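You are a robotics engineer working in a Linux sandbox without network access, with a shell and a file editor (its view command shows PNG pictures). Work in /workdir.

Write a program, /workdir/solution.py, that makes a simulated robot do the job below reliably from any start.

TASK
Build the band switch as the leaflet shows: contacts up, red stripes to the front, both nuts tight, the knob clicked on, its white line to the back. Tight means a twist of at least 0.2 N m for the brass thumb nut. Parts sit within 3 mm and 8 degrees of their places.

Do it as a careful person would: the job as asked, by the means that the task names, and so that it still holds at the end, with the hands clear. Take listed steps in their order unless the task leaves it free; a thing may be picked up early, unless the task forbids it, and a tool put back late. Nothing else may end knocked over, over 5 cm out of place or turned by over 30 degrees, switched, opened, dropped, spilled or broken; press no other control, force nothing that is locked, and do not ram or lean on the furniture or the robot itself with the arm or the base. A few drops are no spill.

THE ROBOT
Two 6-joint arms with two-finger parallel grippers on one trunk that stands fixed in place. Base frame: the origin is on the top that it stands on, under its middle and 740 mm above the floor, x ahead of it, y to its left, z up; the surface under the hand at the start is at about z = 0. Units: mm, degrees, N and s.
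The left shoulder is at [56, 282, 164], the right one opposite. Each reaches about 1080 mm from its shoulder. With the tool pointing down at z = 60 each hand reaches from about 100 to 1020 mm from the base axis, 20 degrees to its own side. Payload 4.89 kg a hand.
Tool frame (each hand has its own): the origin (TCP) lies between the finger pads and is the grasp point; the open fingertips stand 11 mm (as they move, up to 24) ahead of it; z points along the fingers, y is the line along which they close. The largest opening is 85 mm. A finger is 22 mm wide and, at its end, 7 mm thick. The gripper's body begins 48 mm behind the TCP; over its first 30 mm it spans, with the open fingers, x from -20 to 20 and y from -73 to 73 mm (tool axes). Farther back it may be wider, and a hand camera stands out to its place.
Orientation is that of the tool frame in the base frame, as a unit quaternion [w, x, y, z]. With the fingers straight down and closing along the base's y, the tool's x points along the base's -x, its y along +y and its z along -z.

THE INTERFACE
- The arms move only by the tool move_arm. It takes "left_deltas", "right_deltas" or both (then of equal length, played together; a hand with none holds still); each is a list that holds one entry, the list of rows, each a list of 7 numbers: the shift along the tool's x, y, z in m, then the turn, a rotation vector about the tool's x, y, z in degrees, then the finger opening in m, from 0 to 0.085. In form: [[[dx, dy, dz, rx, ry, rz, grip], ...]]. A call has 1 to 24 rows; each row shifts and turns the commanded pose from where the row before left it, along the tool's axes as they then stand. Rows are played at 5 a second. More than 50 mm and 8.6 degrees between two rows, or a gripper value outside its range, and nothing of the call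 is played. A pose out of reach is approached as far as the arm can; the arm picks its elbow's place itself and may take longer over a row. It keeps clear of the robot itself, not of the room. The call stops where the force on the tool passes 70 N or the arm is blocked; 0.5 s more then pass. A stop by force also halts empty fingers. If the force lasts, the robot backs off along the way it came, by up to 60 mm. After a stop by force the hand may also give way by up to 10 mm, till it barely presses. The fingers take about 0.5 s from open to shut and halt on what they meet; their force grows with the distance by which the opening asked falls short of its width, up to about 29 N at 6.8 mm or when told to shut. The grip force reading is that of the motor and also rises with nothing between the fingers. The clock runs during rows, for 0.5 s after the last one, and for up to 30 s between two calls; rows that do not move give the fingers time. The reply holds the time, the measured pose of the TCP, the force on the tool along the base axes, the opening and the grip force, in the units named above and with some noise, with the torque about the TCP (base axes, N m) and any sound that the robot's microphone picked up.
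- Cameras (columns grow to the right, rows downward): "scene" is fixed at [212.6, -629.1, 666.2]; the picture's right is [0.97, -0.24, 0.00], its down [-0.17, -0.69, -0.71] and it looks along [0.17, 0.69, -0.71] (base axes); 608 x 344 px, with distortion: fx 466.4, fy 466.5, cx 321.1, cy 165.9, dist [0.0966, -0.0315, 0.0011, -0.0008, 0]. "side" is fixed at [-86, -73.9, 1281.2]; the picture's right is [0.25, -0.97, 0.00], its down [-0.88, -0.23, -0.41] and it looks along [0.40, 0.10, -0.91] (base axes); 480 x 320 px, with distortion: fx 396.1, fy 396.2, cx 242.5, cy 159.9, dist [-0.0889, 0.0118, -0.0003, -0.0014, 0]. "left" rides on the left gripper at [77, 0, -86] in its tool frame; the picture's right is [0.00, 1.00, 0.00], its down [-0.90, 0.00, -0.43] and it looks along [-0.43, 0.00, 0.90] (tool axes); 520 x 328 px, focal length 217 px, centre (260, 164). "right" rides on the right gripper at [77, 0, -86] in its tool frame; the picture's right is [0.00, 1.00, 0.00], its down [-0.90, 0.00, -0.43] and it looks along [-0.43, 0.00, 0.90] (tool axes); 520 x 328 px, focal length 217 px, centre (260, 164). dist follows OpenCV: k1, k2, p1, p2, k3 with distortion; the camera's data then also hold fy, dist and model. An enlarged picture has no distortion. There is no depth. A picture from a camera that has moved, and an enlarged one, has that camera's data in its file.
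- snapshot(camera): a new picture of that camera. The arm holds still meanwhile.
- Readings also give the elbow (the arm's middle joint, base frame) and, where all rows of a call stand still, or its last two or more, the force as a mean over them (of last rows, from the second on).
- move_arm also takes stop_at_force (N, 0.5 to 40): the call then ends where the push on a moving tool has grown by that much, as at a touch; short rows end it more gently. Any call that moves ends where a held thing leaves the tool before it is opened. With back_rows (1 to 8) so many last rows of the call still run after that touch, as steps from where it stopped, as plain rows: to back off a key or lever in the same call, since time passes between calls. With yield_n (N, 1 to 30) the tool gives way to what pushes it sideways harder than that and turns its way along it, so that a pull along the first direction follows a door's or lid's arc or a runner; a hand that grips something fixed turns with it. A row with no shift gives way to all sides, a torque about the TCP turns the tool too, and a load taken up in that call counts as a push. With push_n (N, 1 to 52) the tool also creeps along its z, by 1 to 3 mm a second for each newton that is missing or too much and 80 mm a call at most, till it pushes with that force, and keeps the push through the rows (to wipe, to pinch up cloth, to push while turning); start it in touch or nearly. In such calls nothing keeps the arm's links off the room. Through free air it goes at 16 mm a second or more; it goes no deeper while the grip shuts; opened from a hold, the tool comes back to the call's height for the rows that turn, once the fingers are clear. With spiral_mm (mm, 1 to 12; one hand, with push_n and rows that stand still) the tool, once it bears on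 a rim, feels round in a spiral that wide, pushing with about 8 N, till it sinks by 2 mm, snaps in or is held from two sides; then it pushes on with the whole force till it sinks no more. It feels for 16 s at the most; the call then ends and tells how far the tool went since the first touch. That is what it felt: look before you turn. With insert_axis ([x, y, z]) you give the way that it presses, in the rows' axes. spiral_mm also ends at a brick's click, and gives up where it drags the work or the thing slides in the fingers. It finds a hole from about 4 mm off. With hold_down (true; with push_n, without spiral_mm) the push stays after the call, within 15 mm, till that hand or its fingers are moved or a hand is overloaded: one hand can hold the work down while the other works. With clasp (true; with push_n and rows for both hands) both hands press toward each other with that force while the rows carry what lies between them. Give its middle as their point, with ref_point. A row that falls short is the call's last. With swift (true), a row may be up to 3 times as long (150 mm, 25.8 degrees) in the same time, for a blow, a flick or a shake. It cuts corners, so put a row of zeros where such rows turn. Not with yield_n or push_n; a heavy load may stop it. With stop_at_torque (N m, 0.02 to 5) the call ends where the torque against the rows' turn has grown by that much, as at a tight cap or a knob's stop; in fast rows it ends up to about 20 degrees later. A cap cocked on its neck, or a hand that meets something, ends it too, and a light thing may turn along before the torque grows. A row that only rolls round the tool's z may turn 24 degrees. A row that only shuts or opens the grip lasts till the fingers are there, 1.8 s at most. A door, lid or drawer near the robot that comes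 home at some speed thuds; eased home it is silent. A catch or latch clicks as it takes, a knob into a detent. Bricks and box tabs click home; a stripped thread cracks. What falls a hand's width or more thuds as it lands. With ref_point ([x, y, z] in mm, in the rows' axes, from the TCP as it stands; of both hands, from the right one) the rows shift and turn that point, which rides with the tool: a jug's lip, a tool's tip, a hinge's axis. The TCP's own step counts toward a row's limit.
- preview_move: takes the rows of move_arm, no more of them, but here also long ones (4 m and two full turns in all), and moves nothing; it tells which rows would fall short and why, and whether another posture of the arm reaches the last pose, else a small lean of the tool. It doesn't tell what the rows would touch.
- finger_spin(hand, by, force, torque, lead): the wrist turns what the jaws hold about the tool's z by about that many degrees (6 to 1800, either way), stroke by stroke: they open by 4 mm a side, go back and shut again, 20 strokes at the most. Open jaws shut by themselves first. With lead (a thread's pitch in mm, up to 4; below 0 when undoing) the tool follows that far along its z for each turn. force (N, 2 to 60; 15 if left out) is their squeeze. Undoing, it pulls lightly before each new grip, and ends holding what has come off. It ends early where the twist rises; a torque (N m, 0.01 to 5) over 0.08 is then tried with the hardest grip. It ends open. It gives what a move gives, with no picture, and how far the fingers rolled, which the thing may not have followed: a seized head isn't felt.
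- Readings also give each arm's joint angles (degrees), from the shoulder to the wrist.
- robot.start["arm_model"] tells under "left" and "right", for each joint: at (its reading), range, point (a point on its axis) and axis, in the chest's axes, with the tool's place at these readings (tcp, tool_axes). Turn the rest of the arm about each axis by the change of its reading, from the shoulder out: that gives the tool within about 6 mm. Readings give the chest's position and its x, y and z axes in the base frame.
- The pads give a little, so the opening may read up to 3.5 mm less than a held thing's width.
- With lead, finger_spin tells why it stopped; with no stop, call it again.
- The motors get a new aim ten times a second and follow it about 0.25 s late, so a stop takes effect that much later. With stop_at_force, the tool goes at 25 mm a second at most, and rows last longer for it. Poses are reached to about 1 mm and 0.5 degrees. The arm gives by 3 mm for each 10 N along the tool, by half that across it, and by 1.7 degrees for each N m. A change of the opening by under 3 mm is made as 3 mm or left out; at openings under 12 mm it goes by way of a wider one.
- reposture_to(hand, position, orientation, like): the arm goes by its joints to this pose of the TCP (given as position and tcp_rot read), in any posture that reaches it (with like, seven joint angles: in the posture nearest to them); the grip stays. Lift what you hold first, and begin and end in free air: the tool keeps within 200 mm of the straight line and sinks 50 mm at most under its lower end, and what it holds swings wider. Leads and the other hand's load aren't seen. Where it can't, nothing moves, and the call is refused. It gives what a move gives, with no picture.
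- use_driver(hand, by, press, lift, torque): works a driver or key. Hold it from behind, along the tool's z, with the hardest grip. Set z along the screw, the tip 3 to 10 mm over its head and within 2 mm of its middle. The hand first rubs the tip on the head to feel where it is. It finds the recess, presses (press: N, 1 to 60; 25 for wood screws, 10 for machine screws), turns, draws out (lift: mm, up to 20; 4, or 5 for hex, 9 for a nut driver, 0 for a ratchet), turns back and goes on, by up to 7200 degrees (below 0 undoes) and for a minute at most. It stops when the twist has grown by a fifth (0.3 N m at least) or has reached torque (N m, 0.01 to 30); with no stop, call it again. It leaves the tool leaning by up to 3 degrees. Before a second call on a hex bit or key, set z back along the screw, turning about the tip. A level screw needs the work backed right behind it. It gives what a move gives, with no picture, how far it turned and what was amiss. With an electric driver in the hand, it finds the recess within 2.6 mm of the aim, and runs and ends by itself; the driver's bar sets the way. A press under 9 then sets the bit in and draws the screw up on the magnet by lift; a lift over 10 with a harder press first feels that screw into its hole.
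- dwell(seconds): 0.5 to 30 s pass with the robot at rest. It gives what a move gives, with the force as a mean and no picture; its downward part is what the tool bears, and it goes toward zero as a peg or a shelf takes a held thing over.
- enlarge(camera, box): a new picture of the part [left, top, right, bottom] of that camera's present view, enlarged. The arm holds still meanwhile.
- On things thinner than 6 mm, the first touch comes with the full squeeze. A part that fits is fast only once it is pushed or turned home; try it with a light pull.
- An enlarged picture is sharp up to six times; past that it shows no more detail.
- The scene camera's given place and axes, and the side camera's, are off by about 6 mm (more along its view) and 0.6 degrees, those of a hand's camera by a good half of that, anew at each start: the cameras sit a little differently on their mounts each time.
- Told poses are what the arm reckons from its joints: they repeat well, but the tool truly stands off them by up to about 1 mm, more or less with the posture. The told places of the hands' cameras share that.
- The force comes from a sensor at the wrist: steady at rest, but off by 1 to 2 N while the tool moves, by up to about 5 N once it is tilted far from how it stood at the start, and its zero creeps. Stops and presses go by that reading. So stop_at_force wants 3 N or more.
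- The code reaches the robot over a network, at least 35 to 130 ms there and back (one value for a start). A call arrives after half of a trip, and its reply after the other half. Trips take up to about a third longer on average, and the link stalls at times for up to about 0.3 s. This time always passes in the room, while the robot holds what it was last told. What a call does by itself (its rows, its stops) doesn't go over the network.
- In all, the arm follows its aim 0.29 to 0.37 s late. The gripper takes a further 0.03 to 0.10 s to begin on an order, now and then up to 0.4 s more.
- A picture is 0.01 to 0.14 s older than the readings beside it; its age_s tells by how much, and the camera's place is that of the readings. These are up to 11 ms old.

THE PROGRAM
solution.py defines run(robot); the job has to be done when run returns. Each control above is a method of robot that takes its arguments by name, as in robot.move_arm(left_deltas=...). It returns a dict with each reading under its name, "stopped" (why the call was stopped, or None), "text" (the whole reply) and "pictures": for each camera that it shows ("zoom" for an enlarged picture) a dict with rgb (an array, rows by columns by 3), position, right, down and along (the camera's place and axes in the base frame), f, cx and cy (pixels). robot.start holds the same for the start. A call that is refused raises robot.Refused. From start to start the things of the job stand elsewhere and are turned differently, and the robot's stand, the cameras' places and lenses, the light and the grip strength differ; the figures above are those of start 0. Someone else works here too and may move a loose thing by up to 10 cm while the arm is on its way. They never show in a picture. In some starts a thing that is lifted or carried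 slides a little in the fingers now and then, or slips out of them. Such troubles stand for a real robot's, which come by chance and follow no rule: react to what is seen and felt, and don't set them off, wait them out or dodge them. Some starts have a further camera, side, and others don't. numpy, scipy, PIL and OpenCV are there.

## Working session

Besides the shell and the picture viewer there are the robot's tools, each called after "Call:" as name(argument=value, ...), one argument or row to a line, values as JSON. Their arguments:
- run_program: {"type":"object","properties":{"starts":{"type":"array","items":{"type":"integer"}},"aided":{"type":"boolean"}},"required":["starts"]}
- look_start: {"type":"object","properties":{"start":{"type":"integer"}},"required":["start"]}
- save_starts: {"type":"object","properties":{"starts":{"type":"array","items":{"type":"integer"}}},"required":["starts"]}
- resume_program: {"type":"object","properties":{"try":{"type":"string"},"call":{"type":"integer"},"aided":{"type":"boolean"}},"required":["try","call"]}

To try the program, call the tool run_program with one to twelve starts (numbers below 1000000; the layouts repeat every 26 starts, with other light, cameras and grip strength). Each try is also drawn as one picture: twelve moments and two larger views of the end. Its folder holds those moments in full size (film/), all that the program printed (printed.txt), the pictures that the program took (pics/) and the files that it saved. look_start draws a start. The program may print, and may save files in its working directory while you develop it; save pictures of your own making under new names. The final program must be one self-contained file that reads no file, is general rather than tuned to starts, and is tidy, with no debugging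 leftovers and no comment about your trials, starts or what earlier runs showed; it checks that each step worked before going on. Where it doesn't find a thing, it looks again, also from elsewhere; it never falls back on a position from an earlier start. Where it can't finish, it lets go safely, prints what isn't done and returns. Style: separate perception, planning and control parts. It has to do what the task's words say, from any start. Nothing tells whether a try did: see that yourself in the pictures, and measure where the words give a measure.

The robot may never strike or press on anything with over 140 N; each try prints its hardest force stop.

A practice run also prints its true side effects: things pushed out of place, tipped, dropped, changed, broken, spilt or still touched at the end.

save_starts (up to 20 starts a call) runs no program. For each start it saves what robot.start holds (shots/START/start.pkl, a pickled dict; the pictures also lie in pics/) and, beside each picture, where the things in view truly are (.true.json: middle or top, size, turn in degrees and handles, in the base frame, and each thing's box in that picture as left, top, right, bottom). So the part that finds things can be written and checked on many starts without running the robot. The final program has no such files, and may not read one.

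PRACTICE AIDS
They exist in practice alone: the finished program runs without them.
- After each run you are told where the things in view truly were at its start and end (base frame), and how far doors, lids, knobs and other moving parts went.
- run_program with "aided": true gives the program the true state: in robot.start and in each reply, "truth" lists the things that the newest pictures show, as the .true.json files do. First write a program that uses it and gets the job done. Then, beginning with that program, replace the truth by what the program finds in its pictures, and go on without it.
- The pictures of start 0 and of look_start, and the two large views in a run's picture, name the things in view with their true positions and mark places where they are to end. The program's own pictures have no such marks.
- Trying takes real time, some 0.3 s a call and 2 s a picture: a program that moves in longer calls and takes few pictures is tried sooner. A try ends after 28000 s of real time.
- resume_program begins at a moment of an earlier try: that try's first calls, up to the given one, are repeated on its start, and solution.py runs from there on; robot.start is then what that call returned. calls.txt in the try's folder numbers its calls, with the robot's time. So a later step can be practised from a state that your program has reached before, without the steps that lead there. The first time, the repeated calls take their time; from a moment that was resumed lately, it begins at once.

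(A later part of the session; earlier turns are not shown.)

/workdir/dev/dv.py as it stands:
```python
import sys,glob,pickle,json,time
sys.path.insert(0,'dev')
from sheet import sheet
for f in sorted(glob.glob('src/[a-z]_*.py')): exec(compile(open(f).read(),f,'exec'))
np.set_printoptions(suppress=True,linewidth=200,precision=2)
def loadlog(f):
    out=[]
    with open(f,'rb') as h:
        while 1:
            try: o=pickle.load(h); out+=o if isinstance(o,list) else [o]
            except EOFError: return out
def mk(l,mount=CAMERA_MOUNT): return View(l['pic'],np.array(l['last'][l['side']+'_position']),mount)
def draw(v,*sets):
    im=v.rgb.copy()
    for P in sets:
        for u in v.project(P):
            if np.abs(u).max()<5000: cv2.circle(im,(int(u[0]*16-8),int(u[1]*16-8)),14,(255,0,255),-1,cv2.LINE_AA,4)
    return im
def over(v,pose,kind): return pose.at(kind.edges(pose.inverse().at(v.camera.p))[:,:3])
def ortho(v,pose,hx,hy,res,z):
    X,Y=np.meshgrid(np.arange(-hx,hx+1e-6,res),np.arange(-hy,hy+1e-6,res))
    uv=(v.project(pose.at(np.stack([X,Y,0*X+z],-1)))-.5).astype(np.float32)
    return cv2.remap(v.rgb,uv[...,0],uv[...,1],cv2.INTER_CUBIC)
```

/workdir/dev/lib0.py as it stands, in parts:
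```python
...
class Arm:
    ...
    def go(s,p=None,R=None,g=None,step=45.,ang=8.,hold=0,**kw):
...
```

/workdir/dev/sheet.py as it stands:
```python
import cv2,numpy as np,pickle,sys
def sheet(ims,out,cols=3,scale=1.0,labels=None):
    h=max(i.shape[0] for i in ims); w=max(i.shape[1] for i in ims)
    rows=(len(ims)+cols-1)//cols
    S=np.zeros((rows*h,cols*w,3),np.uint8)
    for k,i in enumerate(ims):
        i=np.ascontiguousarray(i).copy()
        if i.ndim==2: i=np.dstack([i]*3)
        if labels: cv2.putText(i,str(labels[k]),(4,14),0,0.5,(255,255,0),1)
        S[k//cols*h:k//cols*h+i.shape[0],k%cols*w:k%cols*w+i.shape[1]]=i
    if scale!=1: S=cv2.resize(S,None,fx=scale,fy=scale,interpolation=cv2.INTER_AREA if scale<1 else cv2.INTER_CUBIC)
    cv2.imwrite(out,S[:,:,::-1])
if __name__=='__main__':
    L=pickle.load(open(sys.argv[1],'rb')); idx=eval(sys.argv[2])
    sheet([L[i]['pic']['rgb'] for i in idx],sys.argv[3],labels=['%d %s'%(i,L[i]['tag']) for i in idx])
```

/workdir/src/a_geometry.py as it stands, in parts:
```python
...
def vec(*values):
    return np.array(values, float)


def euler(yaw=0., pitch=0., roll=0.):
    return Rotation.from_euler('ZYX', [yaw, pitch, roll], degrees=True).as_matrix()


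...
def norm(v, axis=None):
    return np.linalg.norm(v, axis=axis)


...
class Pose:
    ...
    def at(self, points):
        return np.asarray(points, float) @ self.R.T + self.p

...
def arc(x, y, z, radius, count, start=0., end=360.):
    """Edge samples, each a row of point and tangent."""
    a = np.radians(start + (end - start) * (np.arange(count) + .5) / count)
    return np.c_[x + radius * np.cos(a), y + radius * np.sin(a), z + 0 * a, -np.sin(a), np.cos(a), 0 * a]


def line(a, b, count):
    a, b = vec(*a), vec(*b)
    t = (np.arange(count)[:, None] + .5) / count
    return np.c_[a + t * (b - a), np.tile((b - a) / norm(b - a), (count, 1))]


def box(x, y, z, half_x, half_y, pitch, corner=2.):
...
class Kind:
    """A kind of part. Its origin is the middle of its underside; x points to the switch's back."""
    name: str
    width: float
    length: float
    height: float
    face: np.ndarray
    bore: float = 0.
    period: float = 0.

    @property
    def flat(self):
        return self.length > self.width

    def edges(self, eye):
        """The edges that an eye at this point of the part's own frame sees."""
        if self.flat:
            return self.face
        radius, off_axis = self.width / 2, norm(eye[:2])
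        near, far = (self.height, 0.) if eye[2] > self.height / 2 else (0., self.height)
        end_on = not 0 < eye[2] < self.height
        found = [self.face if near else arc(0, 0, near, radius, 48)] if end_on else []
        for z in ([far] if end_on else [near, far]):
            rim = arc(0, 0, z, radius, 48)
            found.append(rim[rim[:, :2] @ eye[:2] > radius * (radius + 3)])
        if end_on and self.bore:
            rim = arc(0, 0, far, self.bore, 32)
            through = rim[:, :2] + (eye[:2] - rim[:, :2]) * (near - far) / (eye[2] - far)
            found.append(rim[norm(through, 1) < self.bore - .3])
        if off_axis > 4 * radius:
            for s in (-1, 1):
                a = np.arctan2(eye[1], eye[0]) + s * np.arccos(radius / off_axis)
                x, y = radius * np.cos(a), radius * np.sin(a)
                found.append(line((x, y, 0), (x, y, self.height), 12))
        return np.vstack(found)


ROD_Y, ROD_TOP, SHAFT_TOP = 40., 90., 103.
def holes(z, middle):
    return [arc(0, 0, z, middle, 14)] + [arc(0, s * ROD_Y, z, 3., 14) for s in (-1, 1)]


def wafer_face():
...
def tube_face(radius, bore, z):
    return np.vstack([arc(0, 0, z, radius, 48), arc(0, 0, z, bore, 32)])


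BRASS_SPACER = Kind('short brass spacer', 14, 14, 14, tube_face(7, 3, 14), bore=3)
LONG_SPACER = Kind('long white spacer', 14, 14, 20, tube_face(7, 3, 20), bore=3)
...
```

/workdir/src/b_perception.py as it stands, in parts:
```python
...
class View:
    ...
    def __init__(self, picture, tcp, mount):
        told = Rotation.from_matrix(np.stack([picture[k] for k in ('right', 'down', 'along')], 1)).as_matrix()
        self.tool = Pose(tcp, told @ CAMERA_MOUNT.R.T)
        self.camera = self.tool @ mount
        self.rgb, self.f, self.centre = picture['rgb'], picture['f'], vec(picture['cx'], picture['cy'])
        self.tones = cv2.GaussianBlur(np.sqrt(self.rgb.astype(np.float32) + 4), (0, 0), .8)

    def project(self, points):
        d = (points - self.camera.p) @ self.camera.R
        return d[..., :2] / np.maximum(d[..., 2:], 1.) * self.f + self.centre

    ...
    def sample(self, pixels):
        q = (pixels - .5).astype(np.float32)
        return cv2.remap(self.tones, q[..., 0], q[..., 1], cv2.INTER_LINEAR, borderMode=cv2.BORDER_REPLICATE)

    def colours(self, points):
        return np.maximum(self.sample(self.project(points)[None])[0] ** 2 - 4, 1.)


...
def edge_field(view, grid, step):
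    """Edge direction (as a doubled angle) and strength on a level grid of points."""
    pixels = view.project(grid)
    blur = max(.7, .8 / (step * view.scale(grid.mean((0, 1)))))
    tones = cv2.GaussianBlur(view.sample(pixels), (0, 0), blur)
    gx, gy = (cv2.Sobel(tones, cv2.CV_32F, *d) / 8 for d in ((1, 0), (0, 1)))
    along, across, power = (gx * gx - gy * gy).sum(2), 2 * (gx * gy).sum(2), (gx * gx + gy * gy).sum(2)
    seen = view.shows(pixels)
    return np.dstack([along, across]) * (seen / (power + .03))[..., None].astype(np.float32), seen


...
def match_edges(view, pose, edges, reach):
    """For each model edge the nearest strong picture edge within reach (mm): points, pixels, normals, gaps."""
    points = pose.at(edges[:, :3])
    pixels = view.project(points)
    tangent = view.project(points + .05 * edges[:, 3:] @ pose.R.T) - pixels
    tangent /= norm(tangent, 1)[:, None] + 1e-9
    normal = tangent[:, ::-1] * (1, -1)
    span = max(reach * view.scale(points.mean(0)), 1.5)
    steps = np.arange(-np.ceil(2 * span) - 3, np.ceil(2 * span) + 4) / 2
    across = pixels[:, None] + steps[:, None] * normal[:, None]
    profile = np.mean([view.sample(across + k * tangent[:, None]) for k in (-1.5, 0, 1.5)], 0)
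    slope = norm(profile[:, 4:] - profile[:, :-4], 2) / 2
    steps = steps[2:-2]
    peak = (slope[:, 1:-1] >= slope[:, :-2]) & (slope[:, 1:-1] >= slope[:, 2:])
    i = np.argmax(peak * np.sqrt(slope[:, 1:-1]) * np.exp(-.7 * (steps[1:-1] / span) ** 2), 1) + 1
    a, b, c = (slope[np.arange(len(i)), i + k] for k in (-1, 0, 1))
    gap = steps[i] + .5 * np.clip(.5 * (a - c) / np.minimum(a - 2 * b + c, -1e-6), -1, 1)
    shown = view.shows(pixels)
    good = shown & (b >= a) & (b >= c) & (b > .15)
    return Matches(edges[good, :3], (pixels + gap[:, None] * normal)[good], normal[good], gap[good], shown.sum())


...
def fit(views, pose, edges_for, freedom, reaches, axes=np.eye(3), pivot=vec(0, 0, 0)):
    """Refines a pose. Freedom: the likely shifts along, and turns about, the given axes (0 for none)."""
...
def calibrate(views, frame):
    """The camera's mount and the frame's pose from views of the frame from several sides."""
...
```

View /workdir/pics/a.png

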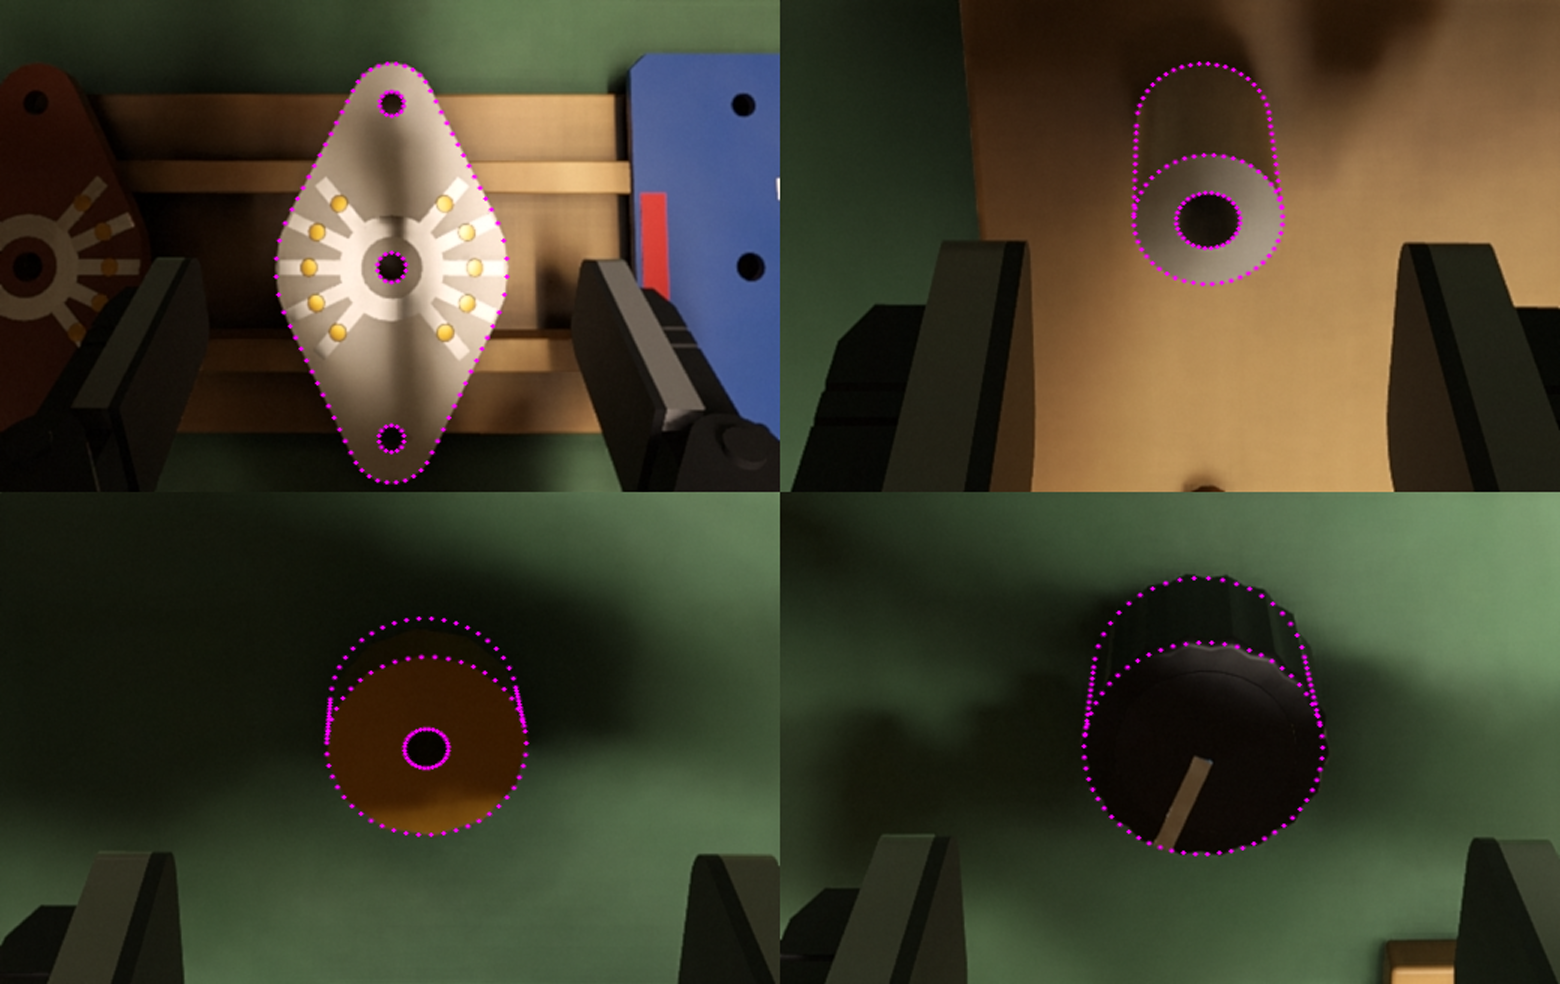

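```bash
cd /workdir; python - <<'E'
import re
p='src/a_geometry.py'; s=open(p).read()
s=s.replace('''    bore: float = 0.
    period: float = 0.
''','''    supports: tuple = (0.,)
    bore: float = 0.
    boss: float = 0.
    period: float = 0.
''')
s=s.replace('''"""A kind of part. Its origin is the middle of its underside; x points to the switch's back."""''',
'''"""A kind of part. Its origin is the middle of its underside; x points to the switch's back.

    face: the edges of its top. supports: the heights that it may rest at. boss: the height of a
    narrower foot. period: the turn after which it looks the same, 0 if it is round.
    """''')
s=s.replace('''            rim = arc(0, 0, z, radius, 48)
''','''            rim = arc(0, 0, max(z, self.boss), radius, 48)
''')
s=s.replace("found.append(line((x, y, 0), (x, y, self.height), 12))","found.append(line((x, y, self.boss), (x, y, self.height), 12))")
i=s.index("BRASS_SPACER = Kind")
s=s[:i]+'''def knob_face():
    return np.vstack([arc(0, 0, 22, 14.7, 60)] + [line((1, y, 22), (13, y, 22), 10) for y in (-1.2, 1.2)])


def dial_face():
    return np.vstack([box(0, 0, 3, 28, 53, 3, corner=5)] + holes(3, 3.5))


MAT, PEG_BOARD, WAFER_REST = 0., 8., 18.
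BRASS_SPACER = Kind('short brass spacer', 14, 14, 14, tube_face(7, 3, 14), (PEG_BOARD, MAT), bore=3)
LONG_SPACER = Kind('long white spacer', 14, 14, 20, tube_face(7, 3, 20), (PEG_BOARD, MAT), bore=3)
WHITE_WAFER = Kind('white wafer', 56, 100, 5, wafer_face(), (WAFER_REST, MAT), period=180)
BROWN_WAFER = Kind('brown wafer', 56, 100, 5, wafer_face(), (WAFER_REST, MAT), period=180)
DIAL = Kind('dial plate', 56, 106, 3, dial_face(), (WAFER_REST, MAT), period=360)
NUT = Kind('thumb nut', 25.1, 25.1, 13, tube_face(12.55, 2.8, 13), bore=2.8, boss=4)
KNOB = Kind('knob', 29.4, 29.4, 22, knob_face(), period=360)
BASE_PLATE = np.vstack([box(0, 0, 14, 28.5, 51.5, 4), box(-22, 0, 14, 4, 18, 3, corner=1)])
FRAME = Kind('switch frame', 90, 140, 14, np.vstack([box(0, 0, 12, 45, 70, 6), BASE_PLATE]), period=360)
POST_TIPS = np.vstack([arc(0, -ROD_Y, ROD_TOP, 1.5, 16), arc(0, ROD_Y, ROD_TOP, 1.5, 16), arc(0, 0, SHAFT_TOP, 1.8, 16)])


@dataclass
class Step:
    """A part's place on the frame. release: its underside's height by which it may be let go."""
    kind: Kind
    y: float
    seat: float
    release: float = None

    def __post_init__(self):
        self.release = self.release or self.seat
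        self.post_top = ROD_TOP if self.y else SHAFT_TOP

    def __str__(self):
        return self.kind.name + (' on the %s rod' % ('left' if self.y > 0 else 'right') if self.y else '')


def on_both_rods(*step):
    return [Step(step[0], y, *step[1:]) for y in (-ROD_Y, ROD_Y)]


LEAFLET = [*on_both_rods(BRASS_SPACER, 14), Step(WHITE_WAFER, 0, 28, 44), *on_both_rods(LONG_SPACER, 33),
           Step(BROWN_WAFER, 0, 53), *on_both_rods(LONG_SPACER, 58), Step(DIAL, 0, 78),
           *on_both_rods(NUT, 81, 85.6), Step(KNOB, 0, 87, 88.6)]


'''
open(p,'w').write(s)
p='src/b_perception.py'; s=open(p).read()
s=s.replace("self.tones = cv2.GaussianBlur(np.sqrt(self.rgb.astype(np.float32) + 4), (0, 0), .8)","self.tones = cv2.GaussianBlur(self.rgb.astype(np.float32) + 4, (0, 0), .8)")
s=s.replace("return np.maximum(self.sample(self.project(points)[None])[0] ** 2 - 4, 1.)","return self.sample(self.project(points)[None])[0]")
s=s.replace("tones = cv2.GaussianBlur(view.sample(pixels), (0, 0), blur)","tones = cv2.GaussianBlur(np.sqrt(view.sample(pixels)), (0, 0), blur)")
s=s.replace("slope = norm(profile[:, 4:] - profile[:, :-4], 2) / 2\n","slope = norm((profile[:, 4:] - profile[:, :-4]) / np.sqrt(profile.mean(1, keepdims=True)), 2) / 4\n")
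open(p,'w').write(s)
E
cat > dev/t3.py <<'E'
from dv import *
# joint look at geometry and z freedom
for s in (3,4,7,10,18,20):
    L=loadlog('runs/012_start%d/log.pkl'%s)
    fr=[t for l in L for t in l['r']['truth'] if t['name']=='switch frame'][0]
    for side,idx in (('left',range(4,8)),('right',range(8,12))):
        V=[mk(L[i]) for i in idx]
        mount,pose=calibrate(V,Pose(vec(*fr['centre'][:2],0)+(4,-5,0),euler(2)))
        out=[]
        for e in (box(0,0,12,45,70,6),box(0, 0, 14, 28.5, 51.5, 4), box(-22, 0, 14, 4, 18, 3, corner=1),POST_TIPS):
            out.append(fit(V,pose,lambda _:e,(2,2,2,0,0,0),(1,.6)).p-pose.p)
        print(s,side,*out, fit(V[:1],pose,FRAME.edges,(2,2,2,0,0,0),(1,.6)).p-pose.p)
E
PYTHONPATH=$PYTHONPATH:dev python dev/t3.py
```

```text
3 left [ 0.   -0.01 -0.2 ] [ 0.    0.01 -0.46] [ 0.05  0.02 -0.58] [ 0.1   0.   -0.28] [-0.32  0.    0.  ]
3 right [0.05 0.   0.08] [-0.   -0.03 -0.51] [-0.07  0.   -0.91] [ 0.05 -0.01 -0.48] [-0.59 -0.03 -0.13]
4 left [-0.03 -0.01 -0.1 ] [-0.02 -0.05 -0.22] [-0.04  0.01  0.23] [ 0.06  0.02 -0.05] [-0.17  0.06  0.2 ]
4 right [-0.03 -0.04 -0.12] [ 0.01 -0.01 -0.11] [-0.    0.07  0.19] [ 0.05  0.01 -0.05] [-0.08  0.08  0.08]
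7 left [-0.01  0.01 -0.13] [-0.   -0.02  0.01] [ 0.04 -0.08  0.09] [ 0.02  0.02 -0.06] [-0.13  0.05  0.03]
7 right [-0.02  0.03  0.12] [-0.   -0.08 -0.5 ] [-0.   -0.01  0.24] [0.   0.01 0.11] [-0.07  0.02  0.14]
10 left [ 0.02  0.02 -0.09] [-0.01  0.03 -0.19] [0.04 0.04 0.03] [ 0.04 -0.02  0.04] [-0.15 -0.    0.1 ]
10 right [-0.05 -0.03 -0.2 ] [-0.05 -0.02 -0.32] [-0.01 -0.02 -0.07] [ 0.19 -0.03 -0.22] [-0.03 -0.12 -0.36]
18 left [ 0.04 -0.02 -0.33] [ 0.03 -0.04 -0.27] [-0.01 -0.01 -0.8 ] [ 0.01 -0.01 -0.33] [-0.54  0.09  0.16]
18 right [ 0.01  0.01 -0.12] [ 0.02 -0.01 -0.05] [ 0.03  0.   -0.05] [ 0.01 -0.01  0.02] [-0.16  0.01  0.21]
20 left [-0.01  0.09 -0.07] [ 0.03  0.06 -0.26] [ 0.06  0.08 -0.14] [ 0.04 -0.1  -0.07] [-0.19 -0.03  0.15]
20 right [-0.    0.02  0.32] [-0.02  0.01 -0.41] [-0.02  0.03  0.51] [-0.05 -0.05  0.32] [ 0.02 -0.04  0.11]
```

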